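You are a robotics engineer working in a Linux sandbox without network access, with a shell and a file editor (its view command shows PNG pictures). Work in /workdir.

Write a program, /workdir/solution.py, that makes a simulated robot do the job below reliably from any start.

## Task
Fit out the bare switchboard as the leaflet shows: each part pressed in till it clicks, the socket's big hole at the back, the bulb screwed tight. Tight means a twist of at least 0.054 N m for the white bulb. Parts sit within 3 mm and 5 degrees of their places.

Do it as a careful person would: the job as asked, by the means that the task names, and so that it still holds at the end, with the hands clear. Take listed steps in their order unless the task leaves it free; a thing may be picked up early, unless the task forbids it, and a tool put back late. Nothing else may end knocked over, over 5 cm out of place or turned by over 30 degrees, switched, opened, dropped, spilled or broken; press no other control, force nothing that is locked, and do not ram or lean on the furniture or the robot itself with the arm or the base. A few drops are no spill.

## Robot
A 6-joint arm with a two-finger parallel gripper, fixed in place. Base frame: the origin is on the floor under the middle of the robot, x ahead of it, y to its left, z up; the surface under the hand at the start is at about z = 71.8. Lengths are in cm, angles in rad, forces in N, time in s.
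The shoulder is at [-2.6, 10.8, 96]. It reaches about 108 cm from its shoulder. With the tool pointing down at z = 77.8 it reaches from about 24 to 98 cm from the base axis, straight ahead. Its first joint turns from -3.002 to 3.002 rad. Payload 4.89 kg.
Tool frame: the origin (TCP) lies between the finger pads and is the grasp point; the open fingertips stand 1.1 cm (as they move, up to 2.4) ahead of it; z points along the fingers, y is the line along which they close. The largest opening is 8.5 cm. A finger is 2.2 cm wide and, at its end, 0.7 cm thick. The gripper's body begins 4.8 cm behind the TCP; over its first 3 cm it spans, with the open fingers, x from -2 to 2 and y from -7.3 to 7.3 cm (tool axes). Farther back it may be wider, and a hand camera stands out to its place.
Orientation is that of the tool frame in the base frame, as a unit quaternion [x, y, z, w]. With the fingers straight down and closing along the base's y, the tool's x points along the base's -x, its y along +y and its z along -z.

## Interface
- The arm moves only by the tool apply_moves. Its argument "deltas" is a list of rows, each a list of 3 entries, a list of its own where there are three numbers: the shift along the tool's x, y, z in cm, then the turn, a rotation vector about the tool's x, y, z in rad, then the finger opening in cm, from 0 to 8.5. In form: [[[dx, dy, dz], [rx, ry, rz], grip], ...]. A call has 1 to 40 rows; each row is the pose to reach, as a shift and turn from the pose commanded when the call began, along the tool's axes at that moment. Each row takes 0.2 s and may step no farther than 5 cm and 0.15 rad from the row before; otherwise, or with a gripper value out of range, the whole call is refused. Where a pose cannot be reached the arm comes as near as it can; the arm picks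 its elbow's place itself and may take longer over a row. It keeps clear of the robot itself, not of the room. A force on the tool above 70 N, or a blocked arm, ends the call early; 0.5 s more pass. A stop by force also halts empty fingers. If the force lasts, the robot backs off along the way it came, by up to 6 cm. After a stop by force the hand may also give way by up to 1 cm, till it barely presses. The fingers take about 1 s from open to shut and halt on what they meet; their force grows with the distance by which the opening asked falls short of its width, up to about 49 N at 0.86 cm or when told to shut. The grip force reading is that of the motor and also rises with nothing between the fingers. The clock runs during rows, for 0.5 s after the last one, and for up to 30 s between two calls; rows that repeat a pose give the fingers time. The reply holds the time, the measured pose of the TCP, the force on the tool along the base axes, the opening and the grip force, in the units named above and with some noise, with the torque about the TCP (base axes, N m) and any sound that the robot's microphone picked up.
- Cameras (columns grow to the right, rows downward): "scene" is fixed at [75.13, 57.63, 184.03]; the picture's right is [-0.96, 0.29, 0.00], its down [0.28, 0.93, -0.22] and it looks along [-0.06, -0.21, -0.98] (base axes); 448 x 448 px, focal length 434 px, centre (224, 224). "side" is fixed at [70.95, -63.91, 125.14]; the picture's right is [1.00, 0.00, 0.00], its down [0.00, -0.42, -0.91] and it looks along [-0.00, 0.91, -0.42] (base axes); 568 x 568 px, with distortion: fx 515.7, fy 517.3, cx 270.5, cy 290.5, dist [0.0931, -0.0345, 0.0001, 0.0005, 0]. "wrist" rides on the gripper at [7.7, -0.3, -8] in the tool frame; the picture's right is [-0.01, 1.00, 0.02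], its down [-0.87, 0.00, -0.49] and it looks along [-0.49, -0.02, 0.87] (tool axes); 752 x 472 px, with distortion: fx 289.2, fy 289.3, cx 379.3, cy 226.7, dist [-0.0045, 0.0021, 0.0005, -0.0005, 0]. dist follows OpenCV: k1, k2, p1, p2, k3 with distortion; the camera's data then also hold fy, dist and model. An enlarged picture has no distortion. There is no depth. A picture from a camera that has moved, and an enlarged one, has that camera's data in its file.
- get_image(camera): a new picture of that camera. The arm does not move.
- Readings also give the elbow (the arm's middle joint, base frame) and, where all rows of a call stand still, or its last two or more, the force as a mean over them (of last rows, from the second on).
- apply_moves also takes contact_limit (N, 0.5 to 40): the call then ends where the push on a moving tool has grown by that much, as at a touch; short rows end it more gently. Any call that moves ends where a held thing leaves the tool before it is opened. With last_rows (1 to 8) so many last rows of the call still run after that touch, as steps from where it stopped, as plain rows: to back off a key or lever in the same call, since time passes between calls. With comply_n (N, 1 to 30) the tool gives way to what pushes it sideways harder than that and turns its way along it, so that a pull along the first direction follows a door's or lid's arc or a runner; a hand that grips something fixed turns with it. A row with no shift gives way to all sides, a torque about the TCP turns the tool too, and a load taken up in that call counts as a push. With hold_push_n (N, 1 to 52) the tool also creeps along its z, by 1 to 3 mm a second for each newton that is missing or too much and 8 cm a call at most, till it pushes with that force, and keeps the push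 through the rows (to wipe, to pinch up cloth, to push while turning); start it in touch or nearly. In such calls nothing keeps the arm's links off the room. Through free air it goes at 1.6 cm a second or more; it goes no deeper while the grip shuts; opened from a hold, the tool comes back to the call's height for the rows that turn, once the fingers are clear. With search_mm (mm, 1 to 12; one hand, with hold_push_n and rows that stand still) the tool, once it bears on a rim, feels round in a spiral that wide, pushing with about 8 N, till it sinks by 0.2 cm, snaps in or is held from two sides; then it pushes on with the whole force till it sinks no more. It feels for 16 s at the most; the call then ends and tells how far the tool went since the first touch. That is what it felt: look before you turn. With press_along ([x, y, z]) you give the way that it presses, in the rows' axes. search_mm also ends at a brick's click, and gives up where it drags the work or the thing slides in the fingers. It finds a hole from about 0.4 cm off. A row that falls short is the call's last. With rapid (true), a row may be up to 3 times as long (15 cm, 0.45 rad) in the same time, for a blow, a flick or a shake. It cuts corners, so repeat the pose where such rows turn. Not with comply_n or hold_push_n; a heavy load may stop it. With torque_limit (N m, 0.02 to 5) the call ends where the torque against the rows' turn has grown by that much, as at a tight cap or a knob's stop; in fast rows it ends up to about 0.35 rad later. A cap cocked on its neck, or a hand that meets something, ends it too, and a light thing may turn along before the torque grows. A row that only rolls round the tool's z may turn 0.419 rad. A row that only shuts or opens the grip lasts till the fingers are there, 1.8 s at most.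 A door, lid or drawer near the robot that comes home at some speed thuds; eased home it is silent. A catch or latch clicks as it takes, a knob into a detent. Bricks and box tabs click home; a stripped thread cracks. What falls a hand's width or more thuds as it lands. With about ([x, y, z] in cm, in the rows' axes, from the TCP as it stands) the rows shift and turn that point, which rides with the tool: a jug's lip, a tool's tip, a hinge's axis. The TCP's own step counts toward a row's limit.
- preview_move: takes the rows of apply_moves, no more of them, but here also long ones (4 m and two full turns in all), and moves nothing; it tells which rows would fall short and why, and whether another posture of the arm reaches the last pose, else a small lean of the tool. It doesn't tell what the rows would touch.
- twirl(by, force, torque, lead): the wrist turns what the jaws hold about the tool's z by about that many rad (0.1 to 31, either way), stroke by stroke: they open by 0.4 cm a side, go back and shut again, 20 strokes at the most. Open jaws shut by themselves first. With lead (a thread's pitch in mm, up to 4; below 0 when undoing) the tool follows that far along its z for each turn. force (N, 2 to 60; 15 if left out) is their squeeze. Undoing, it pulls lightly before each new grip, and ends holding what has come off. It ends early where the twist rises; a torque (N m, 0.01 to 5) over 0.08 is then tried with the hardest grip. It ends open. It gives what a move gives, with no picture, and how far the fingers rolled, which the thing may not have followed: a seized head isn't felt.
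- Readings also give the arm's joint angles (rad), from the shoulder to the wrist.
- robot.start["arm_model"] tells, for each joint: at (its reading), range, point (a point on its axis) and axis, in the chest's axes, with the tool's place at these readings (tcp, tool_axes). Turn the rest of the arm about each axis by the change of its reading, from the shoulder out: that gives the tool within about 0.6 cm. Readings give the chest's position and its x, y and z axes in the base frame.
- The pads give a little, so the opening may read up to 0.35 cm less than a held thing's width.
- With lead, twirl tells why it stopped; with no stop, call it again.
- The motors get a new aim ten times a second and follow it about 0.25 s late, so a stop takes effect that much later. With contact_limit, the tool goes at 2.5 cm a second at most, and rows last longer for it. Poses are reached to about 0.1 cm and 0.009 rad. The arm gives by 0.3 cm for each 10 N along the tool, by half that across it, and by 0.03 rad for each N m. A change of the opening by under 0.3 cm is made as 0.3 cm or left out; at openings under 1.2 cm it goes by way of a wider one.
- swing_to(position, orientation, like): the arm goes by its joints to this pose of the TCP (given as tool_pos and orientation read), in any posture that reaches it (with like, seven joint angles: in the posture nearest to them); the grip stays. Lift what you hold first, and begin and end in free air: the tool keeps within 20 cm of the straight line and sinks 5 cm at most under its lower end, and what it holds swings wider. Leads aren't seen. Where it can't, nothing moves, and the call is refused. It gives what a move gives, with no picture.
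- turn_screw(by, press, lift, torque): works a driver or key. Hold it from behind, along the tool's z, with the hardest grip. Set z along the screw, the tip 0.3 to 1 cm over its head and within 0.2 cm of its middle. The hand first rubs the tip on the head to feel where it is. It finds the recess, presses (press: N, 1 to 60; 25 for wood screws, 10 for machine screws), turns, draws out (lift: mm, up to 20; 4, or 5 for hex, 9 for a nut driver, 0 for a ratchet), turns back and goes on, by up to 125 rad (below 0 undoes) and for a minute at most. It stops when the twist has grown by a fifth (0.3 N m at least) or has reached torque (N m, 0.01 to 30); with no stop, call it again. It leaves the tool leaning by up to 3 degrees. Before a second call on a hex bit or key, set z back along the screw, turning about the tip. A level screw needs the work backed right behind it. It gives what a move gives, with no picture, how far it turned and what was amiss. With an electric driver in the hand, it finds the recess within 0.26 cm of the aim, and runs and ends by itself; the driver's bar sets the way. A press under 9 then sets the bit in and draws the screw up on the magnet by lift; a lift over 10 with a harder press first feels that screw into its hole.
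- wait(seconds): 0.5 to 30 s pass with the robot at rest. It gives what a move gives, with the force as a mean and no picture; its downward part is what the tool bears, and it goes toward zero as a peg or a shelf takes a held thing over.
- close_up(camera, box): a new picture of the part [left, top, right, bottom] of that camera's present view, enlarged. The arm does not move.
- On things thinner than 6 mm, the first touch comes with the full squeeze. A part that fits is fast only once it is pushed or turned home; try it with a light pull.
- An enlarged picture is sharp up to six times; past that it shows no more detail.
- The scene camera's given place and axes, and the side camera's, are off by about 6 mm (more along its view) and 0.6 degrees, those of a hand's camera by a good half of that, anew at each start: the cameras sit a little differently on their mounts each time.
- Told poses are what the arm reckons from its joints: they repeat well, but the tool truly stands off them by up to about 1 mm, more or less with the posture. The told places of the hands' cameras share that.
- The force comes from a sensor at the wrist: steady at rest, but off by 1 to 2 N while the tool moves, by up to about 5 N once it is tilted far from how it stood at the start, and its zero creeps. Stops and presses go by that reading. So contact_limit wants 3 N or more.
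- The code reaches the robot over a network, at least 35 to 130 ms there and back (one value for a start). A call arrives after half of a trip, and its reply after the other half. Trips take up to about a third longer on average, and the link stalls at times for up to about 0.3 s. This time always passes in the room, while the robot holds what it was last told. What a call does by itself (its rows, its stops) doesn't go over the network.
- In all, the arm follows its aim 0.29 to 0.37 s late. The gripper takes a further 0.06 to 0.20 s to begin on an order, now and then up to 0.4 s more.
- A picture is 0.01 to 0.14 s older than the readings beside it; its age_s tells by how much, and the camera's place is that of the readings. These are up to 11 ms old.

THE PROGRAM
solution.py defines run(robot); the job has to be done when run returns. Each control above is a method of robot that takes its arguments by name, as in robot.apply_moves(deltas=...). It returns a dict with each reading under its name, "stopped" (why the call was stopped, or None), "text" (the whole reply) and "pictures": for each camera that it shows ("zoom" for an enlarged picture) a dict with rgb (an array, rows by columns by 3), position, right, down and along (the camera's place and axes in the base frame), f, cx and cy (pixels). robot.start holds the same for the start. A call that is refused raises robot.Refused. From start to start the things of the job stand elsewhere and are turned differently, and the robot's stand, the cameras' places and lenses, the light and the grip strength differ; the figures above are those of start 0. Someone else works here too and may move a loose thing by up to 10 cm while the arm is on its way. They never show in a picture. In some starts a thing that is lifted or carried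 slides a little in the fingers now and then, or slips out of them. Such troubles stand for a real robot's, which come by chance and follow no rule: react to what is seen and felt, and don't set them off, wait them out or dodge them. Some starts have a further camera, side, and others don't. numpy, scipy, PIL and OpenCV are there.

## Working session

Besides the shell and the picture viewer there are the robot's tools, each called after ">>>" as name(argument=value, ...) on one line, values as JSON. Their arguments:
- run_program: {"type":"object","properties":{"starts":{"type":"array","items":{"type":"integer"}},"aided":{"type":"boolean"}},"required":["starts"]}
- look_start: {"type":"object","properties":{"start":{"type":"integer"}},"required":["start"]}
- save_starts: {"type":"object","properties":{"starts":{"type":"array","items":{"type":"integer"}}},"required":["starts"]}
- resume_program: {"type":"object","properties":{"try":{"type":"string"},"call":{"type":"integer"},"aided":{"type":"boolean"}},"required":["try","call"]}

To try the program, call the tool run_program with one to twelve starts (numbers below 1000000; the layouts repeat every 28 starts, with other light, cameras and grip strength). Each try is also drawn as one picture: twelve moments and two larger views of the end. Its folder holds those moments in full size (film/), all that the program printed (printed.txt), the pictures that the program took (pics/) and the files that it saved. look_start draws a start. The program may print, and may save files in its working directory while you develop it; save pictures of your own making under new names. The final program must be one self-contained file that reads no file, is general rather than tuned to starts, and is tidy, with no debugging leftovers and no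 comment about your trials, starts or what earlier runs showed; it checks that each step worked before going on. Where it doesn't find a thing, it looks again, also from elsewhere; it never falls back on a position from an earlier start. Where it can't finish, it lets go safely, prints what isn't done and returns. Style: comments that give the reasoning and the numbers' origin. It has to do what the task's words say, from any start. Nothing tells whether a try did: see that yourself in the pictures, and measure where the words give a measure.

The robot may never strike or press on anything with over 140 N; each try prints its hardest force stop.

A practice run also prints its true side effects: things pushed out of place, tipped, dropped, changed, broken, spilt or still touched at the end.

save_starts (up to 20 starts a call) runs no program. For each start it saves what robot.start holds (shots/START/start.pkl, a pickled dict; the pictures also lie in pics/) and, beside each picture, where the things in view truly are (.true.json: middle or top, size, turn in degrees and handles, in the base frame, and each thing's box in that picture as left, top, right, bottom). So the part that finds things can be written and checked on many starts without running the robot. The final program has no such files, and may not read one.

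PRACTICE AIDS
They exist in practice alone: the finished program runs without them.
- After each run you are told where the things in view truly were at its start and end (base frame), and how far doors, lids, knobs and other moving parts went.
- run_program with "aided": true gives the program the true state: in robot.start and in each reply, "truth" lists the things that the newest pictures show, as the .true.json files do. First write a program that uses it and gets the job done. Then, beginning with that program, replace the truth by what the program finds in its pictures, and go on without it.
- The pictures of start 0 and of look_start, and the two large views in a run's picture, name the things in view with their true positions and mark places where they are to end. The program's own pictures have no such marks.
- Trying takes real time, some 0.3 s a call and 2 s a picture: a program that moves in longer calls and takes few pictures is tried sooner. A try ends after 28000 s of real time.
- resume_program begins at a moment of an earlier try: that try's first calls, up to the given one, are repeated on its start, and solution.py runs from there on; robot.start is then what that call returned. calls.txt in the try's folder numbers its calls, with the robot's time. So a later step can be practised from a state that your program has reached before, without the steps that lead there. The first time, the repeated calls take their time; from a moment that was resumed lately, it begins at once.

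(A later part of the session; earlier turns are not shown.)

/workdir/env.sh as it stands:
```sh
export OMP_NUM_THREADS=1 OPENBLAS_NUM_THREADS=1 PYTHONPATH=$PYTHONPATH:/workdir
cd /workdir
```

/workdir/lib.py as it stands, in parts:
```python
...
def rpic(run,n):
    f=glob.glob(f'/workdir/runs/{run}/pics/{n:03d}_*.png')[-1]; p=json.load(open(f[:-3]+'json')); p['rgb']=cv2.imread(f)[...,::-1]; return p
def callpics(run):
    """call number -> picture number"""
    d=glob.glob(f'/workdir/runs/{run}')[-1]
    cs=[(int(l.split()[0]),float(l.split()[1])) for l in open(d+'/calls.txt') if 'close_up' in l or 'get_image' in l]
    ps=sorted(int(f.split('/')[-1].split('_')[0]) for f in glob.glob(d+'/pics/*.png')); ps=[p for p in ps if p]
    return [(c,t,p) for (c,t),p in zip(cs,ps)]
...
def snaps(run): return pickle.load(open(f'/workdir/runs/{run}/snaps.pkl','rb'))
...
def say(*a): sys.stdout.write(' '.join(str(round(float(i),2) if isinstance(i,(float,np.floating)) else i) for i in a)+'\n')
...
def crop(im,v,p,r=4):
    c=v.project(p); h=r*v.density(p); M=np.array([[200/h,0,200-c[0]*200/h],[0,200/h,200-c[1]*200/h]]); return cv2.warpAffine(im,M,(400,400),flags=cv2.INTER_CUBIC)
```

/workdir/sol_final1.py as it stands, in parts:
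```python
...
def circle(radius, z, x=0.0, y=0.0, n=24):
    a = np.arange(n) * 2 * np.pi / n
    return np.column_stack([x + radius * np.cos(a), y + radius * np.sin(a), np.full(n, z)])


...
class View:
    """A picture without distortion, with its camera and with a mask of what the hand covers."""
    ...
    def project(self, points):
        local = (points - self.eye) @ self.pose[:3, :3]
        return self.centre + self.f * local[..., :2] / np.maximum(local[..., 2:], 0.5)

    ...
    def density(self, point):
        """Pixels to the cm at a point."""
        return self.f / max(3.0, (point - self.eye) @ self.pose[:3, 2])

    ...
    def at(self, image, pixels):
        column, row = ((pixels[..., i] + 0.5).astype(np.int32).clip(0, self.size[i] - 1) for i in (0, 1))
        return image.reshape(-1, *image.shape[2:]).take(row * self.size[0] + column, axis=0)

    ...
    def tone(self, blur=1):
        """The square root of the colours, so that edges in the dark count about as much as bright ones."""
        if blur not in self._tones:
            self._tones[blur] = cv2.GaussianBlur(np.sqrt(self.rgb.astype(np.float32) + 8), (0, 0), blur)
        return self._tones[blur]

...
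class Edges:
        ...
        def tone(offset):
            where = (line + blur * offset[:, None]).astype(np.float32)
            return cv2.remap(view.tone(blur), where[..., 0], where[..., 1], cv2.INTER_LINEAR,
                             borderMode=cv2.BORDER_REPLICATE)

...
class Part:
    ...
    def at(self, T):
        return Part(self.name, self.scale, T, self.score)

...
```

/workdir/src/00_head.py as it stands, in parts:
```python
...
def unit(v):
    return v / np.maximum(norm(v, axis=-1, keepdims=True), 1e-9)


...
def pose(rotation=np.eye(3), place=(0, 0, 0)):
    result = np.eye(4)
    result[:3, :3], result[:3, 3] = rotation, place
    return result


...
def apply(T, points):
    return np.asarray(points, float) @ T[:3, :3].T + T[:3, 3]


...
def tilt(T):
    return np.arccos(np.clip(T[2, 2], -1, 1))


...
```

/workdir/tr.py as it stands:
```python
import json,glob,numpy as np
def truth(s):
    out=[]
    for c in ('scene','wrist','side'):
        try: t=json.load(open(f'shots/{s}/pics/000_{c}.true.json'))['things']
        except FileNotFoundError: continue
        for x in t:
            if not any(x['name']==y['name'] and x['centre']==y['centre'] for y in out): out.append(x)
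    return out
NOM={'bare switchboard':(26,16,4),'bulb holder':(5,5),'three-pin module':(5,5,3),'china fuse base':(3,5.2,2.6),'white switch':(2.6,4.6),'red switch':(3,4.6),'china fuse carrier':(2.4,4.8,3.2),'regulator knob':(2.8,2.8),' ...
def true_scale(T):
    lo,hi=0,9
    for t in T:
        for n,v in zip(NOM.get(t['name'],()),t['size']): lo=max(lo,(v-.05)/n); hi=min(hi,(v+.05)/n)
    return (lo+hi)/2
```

>>> run_program(starts=[422,424,425,429,430,433,434,438,439,440,441,442])

```text
start 422: the program ran to its end; ended at 904 s after 541 calls; force stops 0; side effects: none; picture: runs/034_start422/film.png
truly, at the start (base frame, cm): bare switchboard middle [67.6, 43.3, 74.7], turned -38.0 degrees; bulb holder middle [37.8, 65.3, 75.5], turned 163.0 degrees; three-pin module middle [38.0, 81.1, 75.0], turned 76.0 degrees; china fuse base middle [41.0, 56.7, 74.8], turned -100.0 degrees; pilot lamp middle [37.5, 48.9, 73.8], turned 106.0 degrees; white switch middle [29.3, 68.1, 75.0], turned -14.0 degrees; white switch middle [44.5, 46.7, 75.0], turned 120.0 degrees; fan regulator middle [34.3, 71.0, 75.2], turned -61.0 degrees; red switch middle [49.2, 51.8, 75.0], turned -179.0 degrees; china fuse carrier middle [54.0, 67.7, 74.3], turned 49.0 degrees; regulator knob middle [34.1, 59.7, 74.5], turned -131.0 degrees; blue adaptor middle [43.3, 71.3, 75.3], turned -44.0 degrees; white bulb middle [53.8, 61.2, 77.0], turned 66.0 degrees
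truly, at the end (base frame, cm): bare switchboard middle [67.6, 43.3, 74.7], turned -39.0 degrees; bulb holder middle [63.3, 50.7, 77.2], turned 103.0 degrees; three-pin module middle [75.8, 40.8, 76.7], turned -38.0 degrees; china fuse base middle [68.1, 46.9, 76.5], turned -39.0 degrees; pilot lamp middle [71.5, 44.2, 76.6], turned 168.0 degrees; white switch middle [57.9, 46.2, 76.7], turned -39.0 degrees; white switch middle [61.4, 43.4, 76.7], turned 141.0 degrees; fan regulator middle [66.3, 39.4, 76.9], turned -129.0 degrees; red switch middle [71.5, 35.3, 76.7], turned 141.0 degrees; china fuse carrier middle [68.1, 46.9, 78.3], turned 142.0 degrees; regulator knob middle [66.3, 39.4, 78.5], turned -128.0 degrees; blue adaptor middle [75.9, 40.9, 78.5], turned -38.0 degrees; white bulb middle [63.3, 50.7, 81.1], turned -65.0 degrees; fittings board middle [41.4, 63.9, 73.7], turned -44.0 degrees
truly, parts that move: matchbox tray slides from 0 (shut) to 34 (open) mm: 0 at the start, 0 to 0 on the way, 0 at the end
Trying again: the regulator is no longer where it was.
Looking for the regulator.
Each part has clicked in, and the bulb is tight.

start 424: the program ran to its end; ended at 937 s after 560 calls; force stops 0; side effects: none; picture: runs/034_start424/film.png
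truly, at the start (base frame, cm): bare switchboard middle [79.2, 37.3, 74.5], turned -62.0 degrees; bulb holder middle [41.9, 58.0, 75.3], turned 62.0 degrees; three-pin module middle [49.4, 71.9, 74.1], turned -38.0 degrees; china fuse base middle [55.6, 41.9, 74.6], turned -167.0 degrees; pilot lamp middle [59.0, 62.1, 73.9], turned 20.0 degrees; white switch middle [34.9, 54.3, 74.8], turned -15.0 degrees; white switch middle [52.6, 49.0, 74.8], turned -142.0 degrees; fan regulator middle [49.5, 55.9, 75.0], turned -83.0 degrees; red switch middle [60.4, 44.6, 74.8], turned 66.0 degrees; china fuse carrier middle [45.6, 40.4, 73.8], turned -115.0 degrees; regulator knob middle [41.7, 68.2, 73.5], turned 140.0 degrees; blue adaptor middle [53.2, 61.0, 75.1], turned -40.0 degrees; white bulb middle [64.2, 51.5, 76.8], turned 126.0 degrees; fittings board middle [51.7, 53.4, 73.5], turned -40.0 degrees
truly, at the end (base frame, cm): bare switchboard middle [79.2, 37.3, 74.5], turned -62.0 degrees; bulb holder middle [78.2, 45.8, 77.0], turned 43.0 degrees; three-pin module middle [85.8, 31.8, 76.5], turned -62.0 degrees; china fuse base middle [81.1, 40.4, 76.3], turned 118.0 degrees; pilot lamp middle [83.1, 36.6, 76.5], turned -43.0 degrees; white switch middle [73.6, 39.8, 76.5], turned -62.0 degrees; white switch middle [71.4, 43.7, 76.5], turned -62.0 degrees; fan regulator middle [76.5, 34.2, 76.7], turned -152.0 degrees; red switch middle [79.7, 28.5, 76.5], turned -61.0 degrees; china fuse carrier middle [81.1, 40.4, 78.1], turned 119.0 degrees; regulator knob middle [76.5, 34.2, 78.3], turned 35.0 degrees; blue adaptor middle [85.9, 31.8, 78.3], turned -62.0 degrees; white bulb middle [78.2, 45.8, 80.9], turned -94.0 degrees; fittings board middle [51.7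, 53.4, 73.5], turned -40.0 degrees
truly, parts that move: power key slides from 0 (shut) to 2 (open) mm: -0 at the start, -0 to -0 on the way, -0 at the end; matchbox tray slides from 0 (shut) to 34 (open) mm: 0 at the start, 0 to 0 on the way, 0 at the end; minus key slides from 0 (shut) to 2 (open) mm: -0 at the start, -0 to -0 on the way, -0 at the end; plus key slides from 0 (shut) to 2 (open) mm: -0 at the start, -0 to -0 on the way, -0 at the end
Trying again: the knob may not be fast yet.
Trying again: the bulb has slipped out of the fingers.
Each part has clicked in, and the bulb is tight.

start 425: the program ran to its end; ended at 838 s after 497 calls; force stops 0; side effects: none; picture: runs/034_start425/film.png
truly, at the start (base frame, cm): bare switchboard middle [74.7, 42.6, 74.3], turned -47.0 degrees; bulb holder middle [35.3, 53.8, 75.2], turned 41.0 degrees; three-pin module middle [40.2, 76.4, 74.6], turned 170.0 degrees; china fuse base middle [48.4, 55.0, 74.4], turned 114.0 degrees; pilot lamp middle [41.2, 53.0, 74.5], turned 154.0 degrees; white switch middle [34.2, 61.9, 74.5], turned -7.0 degrees; white switch middle [44.6, 49.0, 74.5], turned 106.0 degrees; fan regulator middle [43.1, 60.5, 74.8], turned -135.0 degrees; red switch middle [55.1, 50.2, 74.5], turned 89.0 degrees; china fuse carrier middle [53.4, 62.9, 74.7], turned 142.0 degrees; regulator knob middle [51.5, 43.0, 74.0], turned -121.0 degrees; blue adaptor middle [41.2, 68.2, 74.9], turned -38.0 degrees; white bulb middle [54.9, 71.2, 74.1], turned 176.0 degrees
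truly, at the end (base frame, cm): bare switchboard middle [74.7, 42.6, 74.3], turned -47.0 degrees; bulb holder middle [71.2, 51.4, 77.0], turned 19.0 degrees; three-pin module middle [83.3, 38.6, 76.5], turned -46.0 degrees; china fuse base middle [75.8, 46.6, 76.3], turned 133.0 degrees; pilot lamp middle [79.1, 43.1, 76.4], turned 123.0 degrees; white switch middle [67.9, 43.7, 76.4], turned -47.0 degrees; white switch middle [64.5, 47.3, 76.4], turned 133.0 degrees; fan regulator middle [72.7, 38.6, 76.6], turned 134.0 degrees; red switch middle [77.7, 33.4, 76.4], turned -46.0 degrees; china fuse carrier middle [75.8, 46.6, 78.2], turned 133.0 degrees; regulator knob middle [72.7, 38.6, 78.4], turned -137.0 degrees; blue adaptor middle [83.4, 38.7, 78.4], turned -47.0 degrees; white bulb middle [71.2, 51.5, 81.3], turned -76.0 degrees; fittings board middle [45.7, 59.8, 73.1], turned -39.0 degrees
truly, parts that move: power key slides from 0 (shut) to 2 (open) mm: -0 at the start, -0 to -0 on the way, -0 at the end; matchbox tray slides from 0 (shut) to 35 (open) mm: 0 at the start, 0 to 0 on the way, 0 at the end; minus key slides from 0 (shut) to 2 (open) mm: -0 at the start, -0 to -0 on the way, -0 at the end; plus key slides from 0 (shut) to 2 (open) mm: -0 at the start, -0 to -0 on the way, -0 at the end
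Trying again: the regulator is no longer where it was.
Looking for the regulator.
Each part has clicked in, and the bulb is tight.

start 429: the program ran to its end; ended at 891 s after 512 calls; force stops 0; side effects: none; picture: runs/034_start429/film.png
truly, at the start (base frame, cm): bare switchboard middle [70.1, 42.5, 74.0], turned 44.0 degrees; bulb holder middle [45.3, 61.9, 74.9], turned -62.0 degrees; three-pin module middle [45.5, 79.7, 74.3], turned 180.0 degrees; china fuse base middle [49.3, 57.2, 74.1], turned 104.0 degrees; pilot lamp middle [38.7, 56.3, 73.8], turned 2.0 degrees; white switch middle [33.0, 67.7, 74.2], turned 143.0 degrees; white switch middle [48.6, 47.5, 74.2], turned 105.0 degrees; fan regulator middle [39.2, 72.1, 74.5], turned -29.0 degrees; red switch middle [56.0, 53.5, 74.2], turned 121.0 degrees; china fuse carrier middle [56.3, 63.8, 74.4], turned 130.0 degrees; regulator knob middle [34.0, 62.2, 73.7], turned -5.0 degrees; blue adaptor middle [50.9, 70.4, 74.6], turned -50.0 degrees; white bulb middle [61.5, 57.7, 76.5], turned -141.0 degrees; fittings board middle [47.9, 62.2, 72.8], turned -50.0 degrees
truly, at the end (base frame, cm): bare switchboard middle [70.1, 42.5, 74.0], turned 44.0 degrees; bulb holder middle [61.0, 38.8, 76.8], turned -64.0 degrees; three-pin module middle [74.1, 51.4, 76.2], turned 44.0 degrees; china fuse base middle [66.1, 43.6, 76.0], turned 44.0 degrees; pilot lamp middle [69.6, 47.0, 76.2], turned 104.0 degrees; white switch middle [69.0, 35.6, 76.2], turned 44.0 degrees; white switch middle [65.4, 32.0, 76.2], turned 44.0 degrees; fan regulator middle [74.2, 40.5, 76.4], turned 43.0 degrees; red switch middle [79.6, 45.7, 76.2], turned 44.0 degrees; china fuse carrier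 middle [66.1, 43.6, 78.0], turned 43.0 degrees; regulator knob middle [74.2, 40.5, 78.2], turned -22.0 degrees; blue adaptor middle [74.0, 51.5, 78.2], turned 44.0 degrees; white bulb middle [61.0, 38.8, 81.2], turned -31.0 degrees; fittings board middle [47.9, 62.2, 72.8], turned -50.0 degrees
truly, parts that move: power key slides from 0 (shut) to 2 (open) mm: -0 at the start, -0 to -0 on the way, -0 at the end; plus key slides from 0 (shut) to 2 (open) mm: -0 at the start, -0 to -0 on the way, -0 at the end; matchbox tray slides from 0 (shut) to 33 (open) mm: 0 at the start, 0 to 0 on the way, 0 at the end
Trying again: the fuse base is no longer where it was.
Trying again: stopped on the way: stopped in row 6: the held thing left the tool; the commanded pose is now the measured one.
Looking for the fuse base.
Each part has clicked in, and the bulb is tight.

start 430: the program ran to its end; ended at 972 s after 550 calls; force stops 0; side effects: none; picture: runs/034_start430/film.png
truly, at the start (base frame, cm): bare switchboard middle [82.2, 34.1, 74.3], turned -55.0 degrees; bulb holder middle [48.7, 66.4, 75.2], turned -150.0 degrees; three-pin module middle [38.4, 59.4, 74.4], turned 100.0 degrees; china fuse base middle [55.9, 46.9, 74.4], turned 79.0 degrees; pilot lamp middle [60.3, 40.9, 74.2], turned 106.0 degrees; white switch middle [41.6, 51.4, 74.6], turned -28.0 degrees; white switch middle [57.0, 38.2, 74.6], turned 121.0 degrees; fan regulator middle [52.5, 52.5, 74.8], turned 106.0 degrees; red switch middle [64.5, 42.4, 74.6], turned 40.0 degrees; china fuse carrier middle [50.1, 44.4, 74.3], turned -169.0 degrees; regulator knob middle [46.1, 50.8, 74.1], turned 43.0 degrees; blue adaptor middle [60.7, 63.4, 74.1], turned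 -135.0 degrees; white bulb middle [65.9, 61.9, 74.2], turned -68.0 degrees; fittings board middle [53.9, 52.2, 73.2], turned -43.0 degrees
truly, at the end (base frame, cm): bare switchboard middle [82.2, 34.1, 74.3], turned -55.0 degrees; bulb holder middle [80.2, 42.8, 76.9], turned 147.0 degrees; three-pin module middle [89.6, 29.2, 76.4], turned -56.0 degrees; china fuse base middle [83.8, 37.6, 76.2], turned 125.0 degrees; pilot lamp middle [86.3, 33.9, 76.3], turned 17.0 degrees; white switch middle [73.5, 39.9, 76.3], turned -55.0 degrees; white switch middle [76.1, 36.0, 76.3], turned 125.0 degrees; fan regulator middle [79.8, 30.7, 76.6], turned 35.0 degrees; red switch middle [83.7, 25.1, 76.3], turned -55.0 degrees; china fuse carrier middle [83.8, 37.6, 78.0], turned -55.0 degrees; regulator knob middle [79.8, 30.7, 78.2], turned 46.0 degrees; blue adaptor middle [89.7, 29.3, 78.2], turned -56.0 degrees; white bulb middle [80.3, 42.8, 80.9], turned -146.0 degrees; fittings board middle [53.9, 52.2, 73.2], turned -43.0 degrees
truly, parts that move: matchbox tray slides from 0 (shut) to 35 (open) mm: 0 at the start, 0 to 0 on the way, 0 at the end
Each part has clicked in, and the bulb is tight.

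start 433: the program ran to its end; ended at 1018 s after 527 calls; force stops 0; side effects: none; picture: runs/034_start433/film.png
truly, at the start (base frame, cm): bare switchboard middle [75.0, 41.3, 74.3], turned -141.0 degrees; bulb holder middle [50.8, 72.1, 75.2], turned -11.0 degrees; three-pin module middle [56.0, 80.7, 74.6], turned 120.0 degrees; china fuse base middle [57.0, 59.5, 74.4], turned 100.0 degrees; pilot lamp middle [44.7, 55.3, 73.7], turned -156.0 degrees; white switch middle [39.4, 67.5, 74.6], turned -164.0 degrees; white switch middle [56.5, 46.3, 74.6], turned -89.0 degrees; fan regulator middle [55.3, 65.5, 74.8], turned -179.0 degrees; red switch middle [60.3, 54.5, 74.6], turned 122.0 degrees; china fuse carrier middle [65.1, 63.6, 74.7], turned 124.0 degrees; regulator knob middle [44.3, 61.0, 74.0], turned -177.0 degrees; blue adaptor middle [60.4, 70.8, 74.9], turned -53.0 degrees; white bulb middle [69.6, 56.8, 76.9], turned 93.0 degrees
truly, at the end (base frame, cm): bare switchboard middle [70.2, 39.2, 74.3], turned -141.0 degrees; bulb holder middle [79.6, 42.2, 77.2], turned -64.0 degrees; three-pin module middle [65.4, 30.6, 76.6], turned -141.0 degrees; china fuse base middle [74.2, 37.7, 76.4], turned 39.0 degrees; pilot lamp middle [70.3, 34.6, 76.5], turned 14.0 degrees; white switch middle [71.8, 46.1, 76.5], turned 39.0 degrees; white switch middle [75.8, 49.4, 76.5], turned -141.0 degrees; fan regulator middle [66.2, 41.5, 76.8], turned -141.0 degrees; red switch middle [60.4, 36.8, 76.5], turned 39.0 degrees; china fuse carrier middle [74.2, 37.7, 78.4], turned 39.0 degrees; regulator knob middle [66.2, 41.5, 78.6], turned 162.0 degrees; blue adaptor middle [65.5, 30.4, 78.6], turned -142.0 degrees; white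 bulb middle [79.6, 42.2, 81.6], turned -59.0 degrees
truly, parts that move: power key slides from 0 (shut) to 2 (open) mm: -0 at the start, -0 to -0 on the way, -0 at the end; plus key slides from 0 (shut) to 2 (open) mm: -0 at the start, -0 to -0 on the way, -0 at the end; matchbox tray slides from 0 (shut) to 37 (open) mm: 0 at the start, 0 to 0 on the way, 0 at the end
Trying again: the socket has slipped out of the fingers.
Looking for the socket.
Each part has clicked in, and the bulb is tight.

start 434: the program ran to its end; ended at 915 s after 514 calls; force stops 0; side effects: none; picture: runs/034_start434/film.png
truly, at the start (base frame, cm): bare switchboard middle [65.0, 46.6, 74.7], turned -39.0 degrees; bulb holder middle [29.6, 73.6, 75.5], turned 29.0 degrees; three-pin module middle [38.4, 83.6, 75.0], turned -175.0 degrees; china fuse base middle [41.8, 63.8, 74.8], turned 115.0 degrees; pilot lamp middle [36.5, 56.8, 74.5], turned -131.0 degrees; white switch middle [22.5, 66.3, 74.5], turned -52.0 degrees; white switch middle [43.0, 47.6, 74.6], turned 119.0 degrees; fan regulator middle [28.3, 79.4, 74.8], turned -48.0 degrees; red switch middle [44.3, 58.8, 74.9], turned 91.0 degrees; china fuse carrier middle [48.2, 69.7, 75.1], turned 137.0 degrees; regulator knob middle [33.2, 63.5, 74.4], turned -24.0 degrees; blue adaptor middle [36.2, 73.3, 75.3], turned 20.0 degrees; white bulb middle [53.6, 64.5, 77.1], turned -23.0 degrees; switchboard leaflet middle [92.5, 18.9, 85.8], turned -51.0 degrees
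truly, at the end (base frame, cm): bare switchboard middle [65.0, 46.6, 74.7], turned -39.0 degrees; bulb holder middle [60.5, 54.6, 77.3], turned -17.0 degrees; three-pin module middle [73.8, 43.9, 76.8], turned -38.0 degrees; china fuse base middle [65.6, 50.5, 76.6], turned -39.0 degrees; pilot lamp middle [69.2, 47.6, 76.7], turned -152.0 degrees; white switch middle [54.7, 49.7, 76.7], turned -39.0 degrees; white switch middle [58.5, 46.7, 76.7], turned 141.0 degrees; fan regulator middle [63.7, 42.6, 76.9], turned -129.0 degrees; red switch middle [69.1, 38.2, 76.7], turned 141.0 degrees; china fuse carrier middle [65.6, 50.5, 78.5], turned 142.0 degrees; regulator knob middle [63.7, 42.6, 78.6], turned -78.0 degrees; blue adaptor middle [73.8, 44.0, 78.7], turned -38.0 degrees; white bulb middle [60.5, 54.6, 81.4], turned -111.0 degrees; fittings board middle [40.5, 67.3, 73.5], turned -43.0 degrees
truly, parts that move: matchbox tray slides from 0 (shut) to 37 (open) mm: 0 at the start, 0 to 0 on the way, 0 at the end; minus key slides from 0 (shut) to 2 (open) mm: -0 at the start, -0 to -0 on the way, -0 at the end
Trying again: the red switch is no longer where it was.
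Each part has clicked in, and the bulb is tight.

start 438: the program ran to its end; ended at 1014 s after 539 calls; force stops 0; side effects: none; picture: runs/034_start438/film.png
truly, at the start (base frame, cm): bare switchboard middle [84.2, 32.8, 73.1], turned -60.0 degrees; bulb holder middle [60.0, 59.0, 74.0], turned -47.0 degrees; three-pin module middle [61.6, 71.9, 73.4], turned 157.0 degrees; china fuse base middle [67.5, 44.6, 73.2], turned 27.0 degrees; pilot lamp middle [52.5, 46.9, 72.4], turned -138.0 degrees; white switch middle [48.2, 64.6, 73.4], turned 144.0 degrees; white switch middle [63.6, 40.3, 73.4], turned 114.0 degrees; fan regulator middle [55.0, 64.8, 73.6], turned 118.0 degrees; red switch middle [63.0, 54.1, 73.4], turned 141.0 degrees; china fuse carrier middle [46.5, 60.6, 73.1], turned 48.0 degrees; regulator knob middle [50.2, 54.8, 72.9], turned -82.0 degrees; blue adaptor middle [55.8, 52.5, 73.7], turned 89.0 degrees; white bulb middle [73.4, 50.9, 75.6], turned -1.0 degrees
truly, at the end (base frame, cm): bare switchboard middle [84.2, 32.8, 73.1], turned -60.0 degrees; bulb holder middle [82.8, 42.0, 75.8], turned -76.0 degrees; three-pin module middle [91.6, 27.1, 75.3], turned -59.0 degrees; china fuse base middle [86.2, 36.3, 75.0], turned -60.0 degrees; pilot lamp middle [88.5, 32.3, 75.2], turned -70.0 degrees; white switch middle [75.6, 39.5, 75.2], turned 120.0 degrees; white switch middle [78.0, 35.3, 75.2], turned 120.0 degrees; fan regulator middle [81.5, 29.5, 75.4], turned 31.0 degrees; red switch middle [85.1, 23.3, 75.2], turned 120.0 degrees; china fuse carrier middle [86.2, 36.3, 77.0], turned -59.0 degrees; regulator knob middle [81.5, 29.5, 77.1], turned -97.0 degrees; blue adaptor middle [91.7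, 27.2, 77.2], turned -59.0 degrees; white bulb middle [82.8, 42.0, 80.0], turned 79.0 degrees
truly, parts that move: matchbox tray slides from 0 (shut) to 37 (open) mm: 0 at the start, 0 to 0 on the way, 0 at the end; brass gas spindle turns from 0 (shut) to 160 (open) degrees: 0 at the start, 0 to 0 on the way, 0 at the end; minus key slides from 0 (shut) to 2 (open) mm: -0 at the start, -0 to -0 on the way, -0 at the end
Each part has clicked in, and the bulb is tight.

start 439: the program ran to its end; ended at 826 s after 482 calls; force stops 0; side effects: none; picture: runs/034_start439/film.png
truly, at the start (base frame, cm): bare switchboard middle [63.7, 45.3, 73.4], turned -34.0 degrees; bulb holder middle [38.4, 70.8, 74.3], turned -79.0 degrees; three-pin module middle [36.1, 88.9, 73.4], turned -177.0 degrees; china fuse base middle [45.0, 65.2, 73.5], turned 160.0 degrees; pilot lamp middle [32.9, 65.7, 73.2], turned 34.0 degrees; white switch middle [25.6, 68.8, 73.7], turned -107.0 degrees; white switch middle [46.4, 54.5, 73.7], turned -55.0 degrees; fan regulator middle [29.2, 75.3, 73.9], turned -28.0 degrees; red switch middle [50.7, 60.9, 73.7], turned -110.0 degrees; china fuse carrier middle [48.1, 71.8, 73.8], turned 141.0 degrees; regulator knob middle [33.7, 61.9, 73.1], turned -129.0 degrees; blue adaptor middle [44.2, 82.7, 73.2], turned -60.0 degrees; white bulb middle [54.1, 67.0, 75.8], turned -91.0 degrees; fittings board middle [40.5, 68.9, 72.2], turned -39.0 degrees
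truly, at the end (base frame, cm): bare switchboard middle [63.8, 45.4, 73.4], turned -34.0 degrees; bulb holder middle [58.5, 53.1, 76.1], turned -113.0 degrees; three-pin module middle [72.9, 43.4, 75.5], turned -34.0 degrees; china fuse base middle [64.0, 49.4, 75.3], turned 146.0 degrees; pilot lamp middle [67.9, 46.7, 75.5], turned 125.0 degrees; white switch middle [53.0, 47.7, 75.5], turned -34.0 degrees; white switch middle [57.1, 44.9, 75.5], turned -34.0 degrees; fan regulator middle [62.7, 41.1, 75.7], turned -124.0 degrees; red switch middle [68.6, 37.1, 75.5], turned 146.0 degrees; china fuse carrier middle [64.0, 49.4, 77.3], turned -34.0 degrees; regulator knob middle [62.7, 41.1, 77.4], turned -163.0 degrees; blue adaptor middle [73.0, 43.5, 77.5], turned -34.0 degrees; white bulb middle [58.5, 53.1, 80.3], turned -11.0 degrees
truly, parts that move: matchbox tray slides from 0 (shut) to 38 (open) mm: 0 at the start, 0 to 0 on the way, 0 at the end
Each part has clicked in, and the bulb is tight.

start 440: the program ran to its end; ended at 1418 s after 726 calls; force stops 0; side effects: none; picture: runs/034_start440/film.png
truly, at the start (base frame, cm): bare switchboard middle [76.8, 50.5, 73.3], turned -45.0 degrees; bulb holder middle [49.2, 73.2, 74.1], turned -152.0 degrees; three-pin module middle [52.5, 87.0, 72.8], turned -158.0 degrees; china fuse base middle [60.3, 62.1, 73.4], turned 121.0 degrees; pilot lamp middle [33.9, 75.6, 72.4], turned -76.0 degrees; white switch middle [38.9, 68.5, 73.5], turned 77.0 degrees; white switch middle [56.9, 53.6, 73.5], turned 168.0 degrees; fan regulator middle [40.4, 82.2, 73.0], turned 41.0 degrees; red switch middle [50.7, 65.7, 73.5], turned 142.0 degrees; china fuse carrier middle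 [59.6, 71.0, 73.7], turned 138.0 degrees; regulator knob middle [40.7, 64.4, 72.8], turned -141.0 degrees; blue adaptor middle [54.1, 76.2, 73.9], turned -42.0 degrees; white bulb middle [66.6, 71.0, 73.7], turned 85.0 degrees
truly, at the end (base frame, cm): bare switchboard middle [75.5, 50.3, 73.3], turned -45.0 degrees; bulb holder middle [72.1, 58.2, 75.8], turned 164.0 degrees; three-pin module middle [83.4, 46.8, 75.3], turned -46.0 degrees; china fuse base middle [76.5, 53.9, 75.1], turned 135.0 degrees; pilot lamp middle [79.5, 50.8, 75.2], turned 141.0 degrees; white switch middle [66.2, 54.3, 75.2], turned 135.0 degrees; white switch middle [69.4, 51.1, 75.2], turned 135.0 degrees; fan regulator middle [73.8, 46.6, 75.4], turned -45.0 degrees; red switch middle [78.4, 41.9, 75.2], turned 135.0 degrees; china fuse carrier middle [76.5, 53.9, 76.9], turned 134.0 degrees; regulator knob middle [73.8, 46.6, 77.0], turned 173.0 degrees; blue adaptor middle [83.5, 46.9, 77.1], turned -46.0 degrees; white bulb middle [72.1, 58.2, 79.7], turned 157.0 degrees
truly, parts that move: matchbox tray slides from 0 (shut) to 36 (open) mm: 0 at the start, 0 to 0 on the way, 0 at the end
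Looking for the knob.
Trying again: stopped on the way: stopped in row 12: the held thing left the tool; the commanded pose is now the measured one.
Looking for the knob.
Trying again: the knob does not enter its seat.
Trying again: the knob is not home yet.
Looking for the knob.
Each part has clicked in, and the bulb is tight.

start 441: the program ran to its end; ended at 939 s after 514 calls; force stops 0; side effects: none; picture: runs/034_start441/film.png
truly, at the start (base frame, cm): bare switchboard middle [89.9, 35.4, 73.8], turned -54.0 degrees; bulb holder middle [63.5, 62.7, 74.7], turned 103.0 degrees; three-pin module middle [55.5, 56.0, 74.1], turned -68.0 degrees; china fuse base middle [65.3, 54.6, 73.9], turned -157.0 degrees; pilot lamp middle [58.3, 50.6, 74.0], turned 83.0 degrees; white switch middle [52.0, 65.2, 74.0], turned -109.0 degrees; white switch middle [67.2, 44.7, 74.0], turned 63.0 degrees; fan regulator middle [64.2, 74.5, 74.3], turned -109.0 degrees; red switch middle [72.0, 51.9, 74.0], turned -14.0 degrees; china fuse carrier middle [73.4, 60.8, 74.2], turned 127.0 degrees; regulator knob middle [48.4, 62.1, 73.5], turned -21.0 degrees; blue adaptor middle [56.2, 71.5, 74.4], turned -158.0 degrees; white bulb middle [78.2, 54.4, 76.3], turned -140.0 degrees
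truly, at the end (base frame, cm): bare switchboard middle [89.7, 35.6, 73.8], turned -52.0 degrees; bulb holder middle [87.0, 45.0, 76.6], turned 91.0 degrees; three-pin module middle [98.2, 30.6, 76.0], turned -52.0 degrees; china fuse base middle [91.3, 39.5, 75.8], turned 128.0 degrees; pilot lamp middle [94.3, 35.6, 76.0], turned 46.0 degrees; white switch middle [79.8, 41.4, 76.0], turned -52.0 degrees; white switch middle [82.9, 37.3, 76.0], turned 128.0 degrees; fan regulator middle [87.3, 31.7, 76.2], turned -143.0 degrees; red switch middle [91.9, 25.8, 76.0], turned -52.0 degrees; china fuse carrier middle [91.3, 39.5, 77.8], turned 128.0 degrees; regulator knob middle [87.3, 31.7, 78.0], turned -44.0 degrees; blue adaptor middle [98.3, 30.7, 78.1], turned -52.0 degrees; white bulb middle [87.0, 45.0, 81.0], turned 52.0 degrees
truly, parts that move: matchbox tray slides from 0 (shut) to 34 (open) mm: 0 at the start, 0 to 0 on the way, 0 at the end
Trying again: stopped on the way: stopped in row 19: the held thing left the tool; the commanded pose is now the measured one.
Looking for the socket.
Trying again: stopped on the way: stopped in row 5: the held thing left the tool; the commanded pose is now the measured one.
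Looking for the regulator.
Each part has clicked in, and the bulb is tight.

start 442: the program ran to its end; ended at 874 s after 510 calls; force stops 0; side effects: none; picture: runs/034_start442/film.png
truly, at the start (base frame, cm): bare switchboard middle [79.1, 40.7, 73.1], turned -42.0 degrees; bulb holder middle [52.6, 70.4, 73.9], turned 52.0 degrees; three-pin module middle [54.3, 85.0, 72.6], turned 74.0 degrees; china fuse base middle [63.4, 60.0, 73.2], turned 29.0 degrees; pilot lamp middle [65.6, 53.7, 72.1], turned -121.0 degrees; white switch middle [41.4, 67.1, 73.3], turned 42.0 degrees; white switch middle [58.7, 56.3, 73.3], turned -133.0 degrees; fan regulator middle [46.4, 71.1, 73.5], turned 87.0 degrees; red switch middle [57.6, 63.8, 73.3], turned 102.0 degrees; china fuse carrier middle [62.3, 70.6, 73.4], turned 144.0 degrees; regulator knob middle [45.2, 62.0, 72.8], turned 79.0 degrees; blue adaptor middle [56.1, 75.3, 73.6], turned -40.0 degrees; white bulb middle [68.2, 66.4, 75.4], turned 38.0 degrees
truly, at the end (base frame, cm): bare switchboard middle [79.1, 40.7, 73.1], turned -42.0 degrees; bulb holder middle [75.2, 48.7, 75.6], turned 25.0 degrees; three-pin module middle [87.4, 37.6, 75.1], turned -42.0 degrees; china fuse base middle [79.9, 44.4, 74.9], turned -42.0 degrees; pilot lamp middle [83.2, 41.4, 75.1], turned 175.0 degrees; white switch middle [72.7, 41.2, 75.1], turned -42.0 degrees; white switch middle [69.2, 44.3, 75.1], turned -42.0 degrees; fan regulator middle [77.5, 36.8, 75.3], turned 48.0 degrees; red switch middle [82.6, 32.2, 75.1], turned -42.0 degrees; china fuse carrier middle [79.9, 44.4, 76.8], turned 138.0 degrees; regulator knob middle [77.5, 36.8, 76.9], turned 51.0 degrees; blue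 adaptor middle [87.5, 37.7, 77.0], turned -42.0 degrees; white bulb middle [75.2, 48.7, 79.6], turned 124.0 degrees
truly, parts that move: matchbox tray slides from 0 (shut) to 35 (open) mm: 0 at the start, 0 to 0 on the way, 0 at the end
Each part has clicked in, and the bulb is tight.
```

```bash
cd /workdir && ls runs/034_start433 runs/034_start433/film; head -70 runs/034_start433/calls.txt | cut -c1-120 | awk '{printf "%s | ", $0} END {print ""}'; ls runs/034_start433/pics | head -5; grep -n twirl runs/034_*/calls.txt | cut -c1-200 | head -5
```

```text
runs/034_start433:
calls.txt
film
film.png
pics
printed.txt
solution.py

runs/034_start433/film:
00_0s.png
01_21s.png
02_55s.png
03_81s.png
04_129s.png
05_209s.png
06_290s.png
07_429s.png
08_539s.png
09_666s.png
10_922s.png
11_1018s.png
1 0.1 s get_image | 2 0.2 s get_image | 3 6.2 s apply_moves | 4 6.3 s get_image | 5 11.4 s apply_moves | 6 11.5 s close_up | 7 16.3 s apply_moves | 8 16.3 s close_up | 9 20.6 s apply_moves | 10 20.6 s close_up | 11 26.5 s apply_moves | 12 28.1 s apply_moves | 13 28.1 s close_up | 14 32.0 s apply_moves | 15 32.0 s close_up | 16 36.2 s apply_moves | 17 37.5 s apply_moves | 18 39.1 s apply_moves | 19 41.5 s apply_moves | 20 42.8 s apply_moves | 21 45.0 s apply_moves | 22 48.5 s apply_moves | 23 48.5 s close_up | 24 50.6 s apply_moves | 25 50.6 s close_up | 26 54.8 s apply_moves | 27 54.8 s close_up | 28 59.0 s apply_moves | 29 59.1 s close_up | 30 65.0 s apply_moves | 31 66.5 s apply_moves | 32 66.6 s close_up | 33 70.4 s apply_moves | 34 70.5 s close_up | 35 74.6 s apply_moves | 36 76.0 s apply_moves | 37 77.6 s apply_moves | 38 79.9 s apply_moves | 39 81.3 s apply_moves | 40 83.6 s apply_moves | 41 87.1 s apply_moves | 42 87.2 s close_up | 43 90.6 s apply_moves | 44 90.7 s close_up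 | 45 94.0 s apply_moves | 46 94.1 s close_up | 47 96.6 s apply_moves | 48 96.7 s close_up | 49 98.8 s apply_moves | 50 98.8 s close_up | 51 113.4 s apply_moves | 52 113.5 s close_up | 53 115.6 s apply_moves | 54 115.7 s close_up | 55 129.0 s apply_moves | 56 129.0 s close_up | 57 131.1 s apply_moves | 58 131.2 s close_up | 59 147.2 s apply_moves | 60 147.3 s close_up | 61 149.4 s apply_moves | 62 149.5 s close_up | 63 156.8 s apply_moves | 64 156.9 s close_up | 65 159.0 s apply_moves | 66 159.1 s close_up | 67 172.1 s apply_moves | 68 172.2 s close_up | 69 174.0 s apply_moves | 70 174.1 s close_up | 
000_scene.json
000_scene.png
000_side.json
000_side.png
000_wrist.json
runs/034_start422/calls.txt:532:532 879.2 s twirl
runs/034_start422/calls.txt:533:533 892.0 s twirl
runs/034_start424/calls.txt:551:551 911.4 s twirl
runs/034_start424/calls.txt:552:552 924.4 s twirl
runs/034_start425/calls.txt:488:488 811.9 s twirl
```

View /workdir/runs/034_start433/film.png

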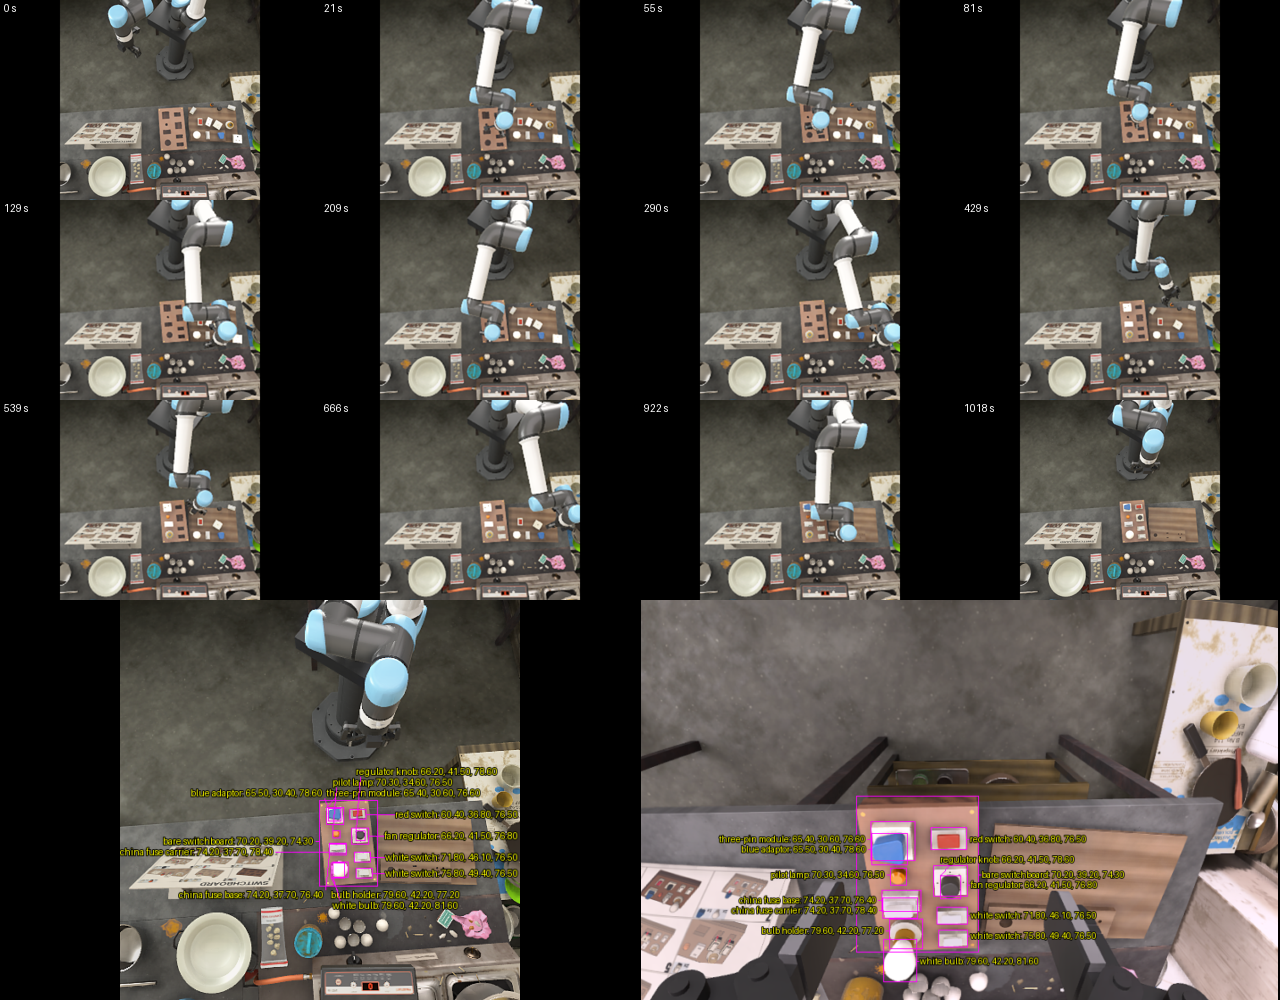

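```bash
cd /workdir && . ./env.sh; cat showc.py mont.py; python3 - <<'EOF'
exec(open('lib.py').read())
cp=callpics('034_start440'); say(len(cp)); say([(c,int(t)) for c,t,p in cp if c>400])
EOF
```

```text
"""showc.py cols scale run:call,call ... """
from lib import *
ims=[]
for a in sys.argv[3:]:
    run,cs=a.split(':'); m={c:p for c,t,p in callpics(run)}
    for c in cs.split(','):
        im=rpic(run,m[int(c)])['rgb'][...,::-1].copy(); cv2.putText(im,f'{run} c{c}',(5,30),0,1,(0,255,255),2); ims.append(im)
mont(ims,'v/a.png',int(sys.argv[1]),float(sys.argv[2]))
import sys,cv2,numpy as np
def mont(files,out,cols=3,scale=1.0):
    ims=[cv2.imread(f) if isinstance(f,str) else f for f in files]
    h=max(i.shape[0] for i in ims); w=max(i.shape[1] for i in ims)
    ims=[np.pad(i,((0,h-i.shape[0]),(0,w-i.shape[1]),(0,0))) for i in ims]
    while len(ims)%cols: ims.append(ims[0]*0)
    m=np.vstack([np.hstack(ims[i:i+cols]) for i in range(0,len(ims),cols)])
    if scale!=1: m=cv2.resize(m,None,fx=scale,fy=scale,interpolation=cv2.INTER_AREA if scale<1 else cv2.INTER_CUBIC)
    cv2.imwrite(out,m)
if __name__=='__main__':
    mont(sys.argv[4:],sys.argv[1],int(sys.argv[2]),float(sys.argv[3]))
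186
[(402, 712), (404, 715), (406, 717), (408, 724), (414, 733), (416, 737), (417, 738), (430, 757), (432, 759), (434, 762), (436, 764), (438, 767), (440, 774), (442, 776), (444, 783), (446, 786), (448, 792), (454, 801), (459, 810), (461, 812), (463, 815), (465, 817), (467, 828), (469, 831), (471, 835), (477, 845), (479, 849), (480, 849), (490, 879), (491, 879), (501, 908), (502, 908), (515, 942), (516, 942), (518, 945), (519, 945), (538, 990), (555, 1017), (557, 1020), (561, 1025), (563, 1027), (565, 1029), (567, 1032), (569, 1035), (571, 1037), (573, 1057), (575, 1059), (577, 1091), (583, 1100), (585, 1105), (592, 1117), (594, 1119), (596, 1125), (602, 1135), (604, 1141), (611, 1154), (613, 1156), (615, 1159), (621, 1169), (623, 1173), (624, 1173), (636, 1191), (638, 1194), (640, 1197), (642, 1199), (644, 1207), (650, 1216), (653, 1223), (654, 1224), (668, 1249), (670, 1253), (672, 1256), (674, 1258), (676, 1264), (682, 1273), (684, 1278), (692, 1293), (694, 1295), (696, 1297), (702, 1307), (704, 1312), (705, 1313), (714, 1329), (722, 1410), (724, 1412)]
```

```bash
cd /workdir && . ./env.sh && python3 showc.py 4 0.5 034_start440:446,454,467,471,477,479,480,490,501,515,538,555,557,573,583,592
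```

```text
(no output)
```

View /workdir/v/a.png

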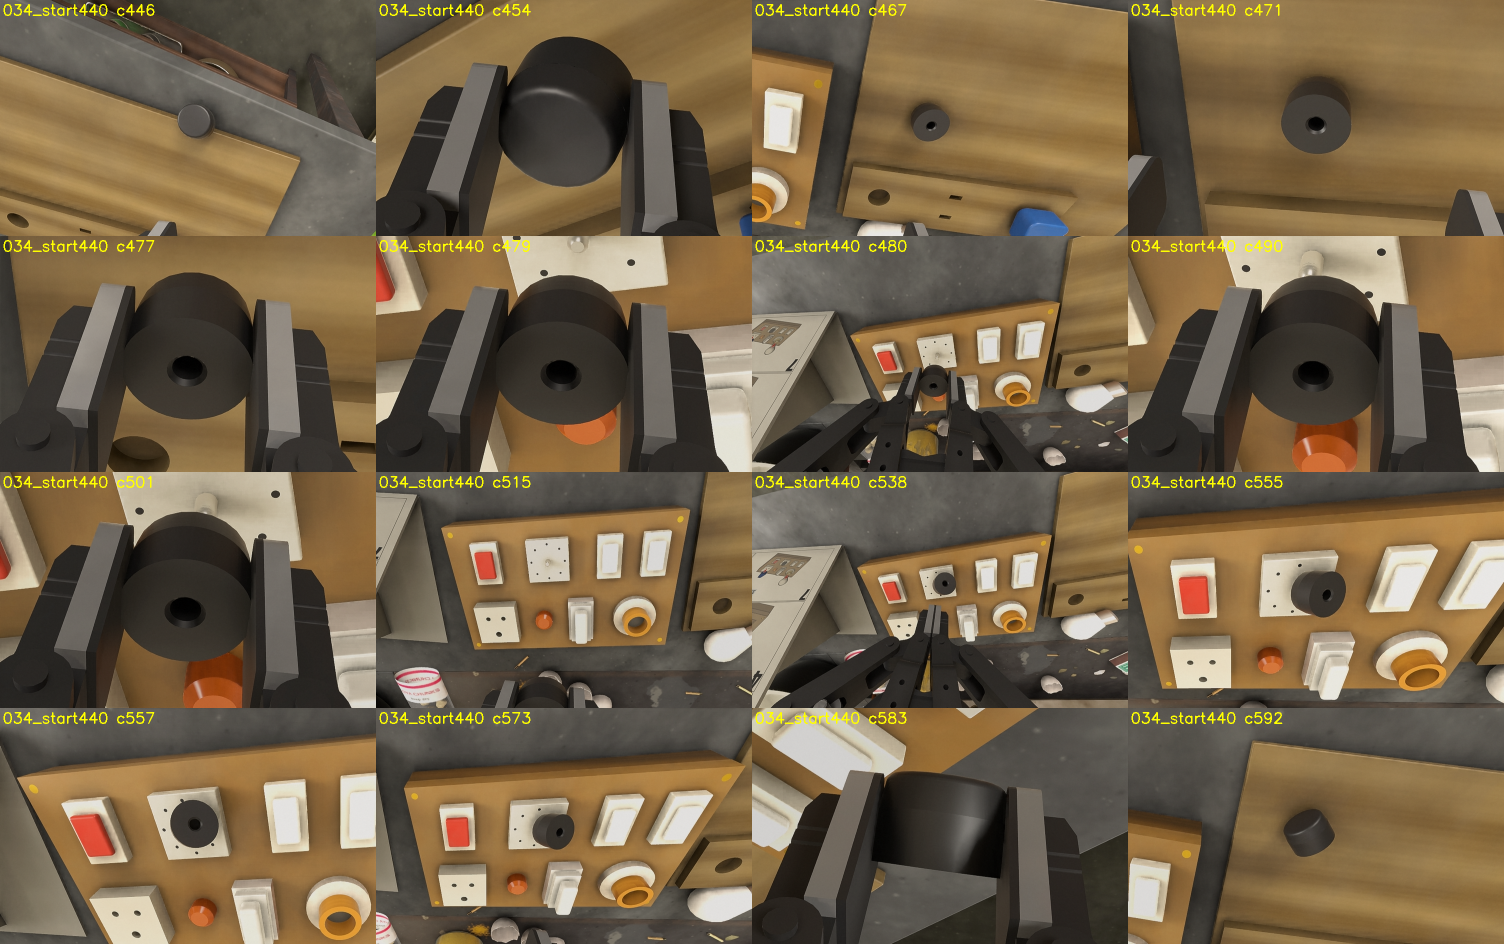

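```bash
cd /workdir && . ./env.sh && cat > exp/k1.py <<'EOF'
exec(open('lib.py').read())
import os
def ratios(part,v):
    out=[]
    for z,n in ((0,-1),(1.9,1)):
        c=apply(part.pose,(0,0,z*part.scale)); cos=unit(v.eye-c)@part.pose[:3,2]*n
        if cos>0.15:
            g=v.tone().mean(2)**2
            core=v.at(g,v.project(apply(part.pose,np.vstack([circle(.2,z,n=8),[[0,0,z]]])*part.scale)))
            ring=v.at(g,v.project(apply(part.pose,circle(.8,z)*part.scale)))
            out.append((z,cos,core.min()/np.percentile(ring,15),np.median(ring)))
    return out
rows=[];ims=[]
for r in sorted(glob.glob('runs/02[2-8]_*')+glob.glob('runs/03[013]*')):
    run=os.path.basename(r)
    try: L=open(r+'/log.txt').read().splitlines(); S=snaps(run); cp=callpics(run)
    except Exception: continue
    if not cp: continue
    m={c:p for c,t,p in cp}
    for l in L:
        if ' seen ' in l and 'knob' in l:
            c=int(l.split()[0]); d=S.get(c+1)
            if not d: continue
            ks=[p for p in d['loose'] if p[0]=='knob']
            if not ks: continue
            part=Part('knob',d['scale'],ks[0][1]); cs=[x for x in m if x<=c][-2:]
            for x in cs:
                v=View(rpic(run,m[x]),d['mount'],d.get('cast',1.))
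                for z,cos,q,ring in ratios(part,v):
                    rows.append((run,x,z,cos,q,ring,np.degrees(tilt(part.pose)),v.density(part.middle))); ims.append(cv2.resize(crop(v.rgb[...,::-1].copy(),v,part.middle,2.2),(130,130),interpolation=cv2.INTER_AREA))
pickle.dump((rows,ims),open('exp/k1.pkl','wb'))
A=np.array([r[2:] for r in rows])
for z in (0,1.9):
    for lo,hi in ((.15,.3),(.3,.5),(.5,1.01)):
        q=A[(A[:,0]==z)&(A[:,1]>=lo)&(A[:,1]<hi),2]
        if len(q): say(z,lo,len(q),np.percentile(q,[0,2,10,50,90,98,100]))
EOF
python3 exp/k1.py
```

```text
0 0.5 2 [0.39 0.4  0.45 0.69 0.94 0.99 1.  ]
1.9 0.3 10 [0.74 0.79 0.98 1.01 1.09 1.5  1.61]
1.9 0.5 813 [0.79 0.98 1.   1.02 1.04 1.05 1.14]
```

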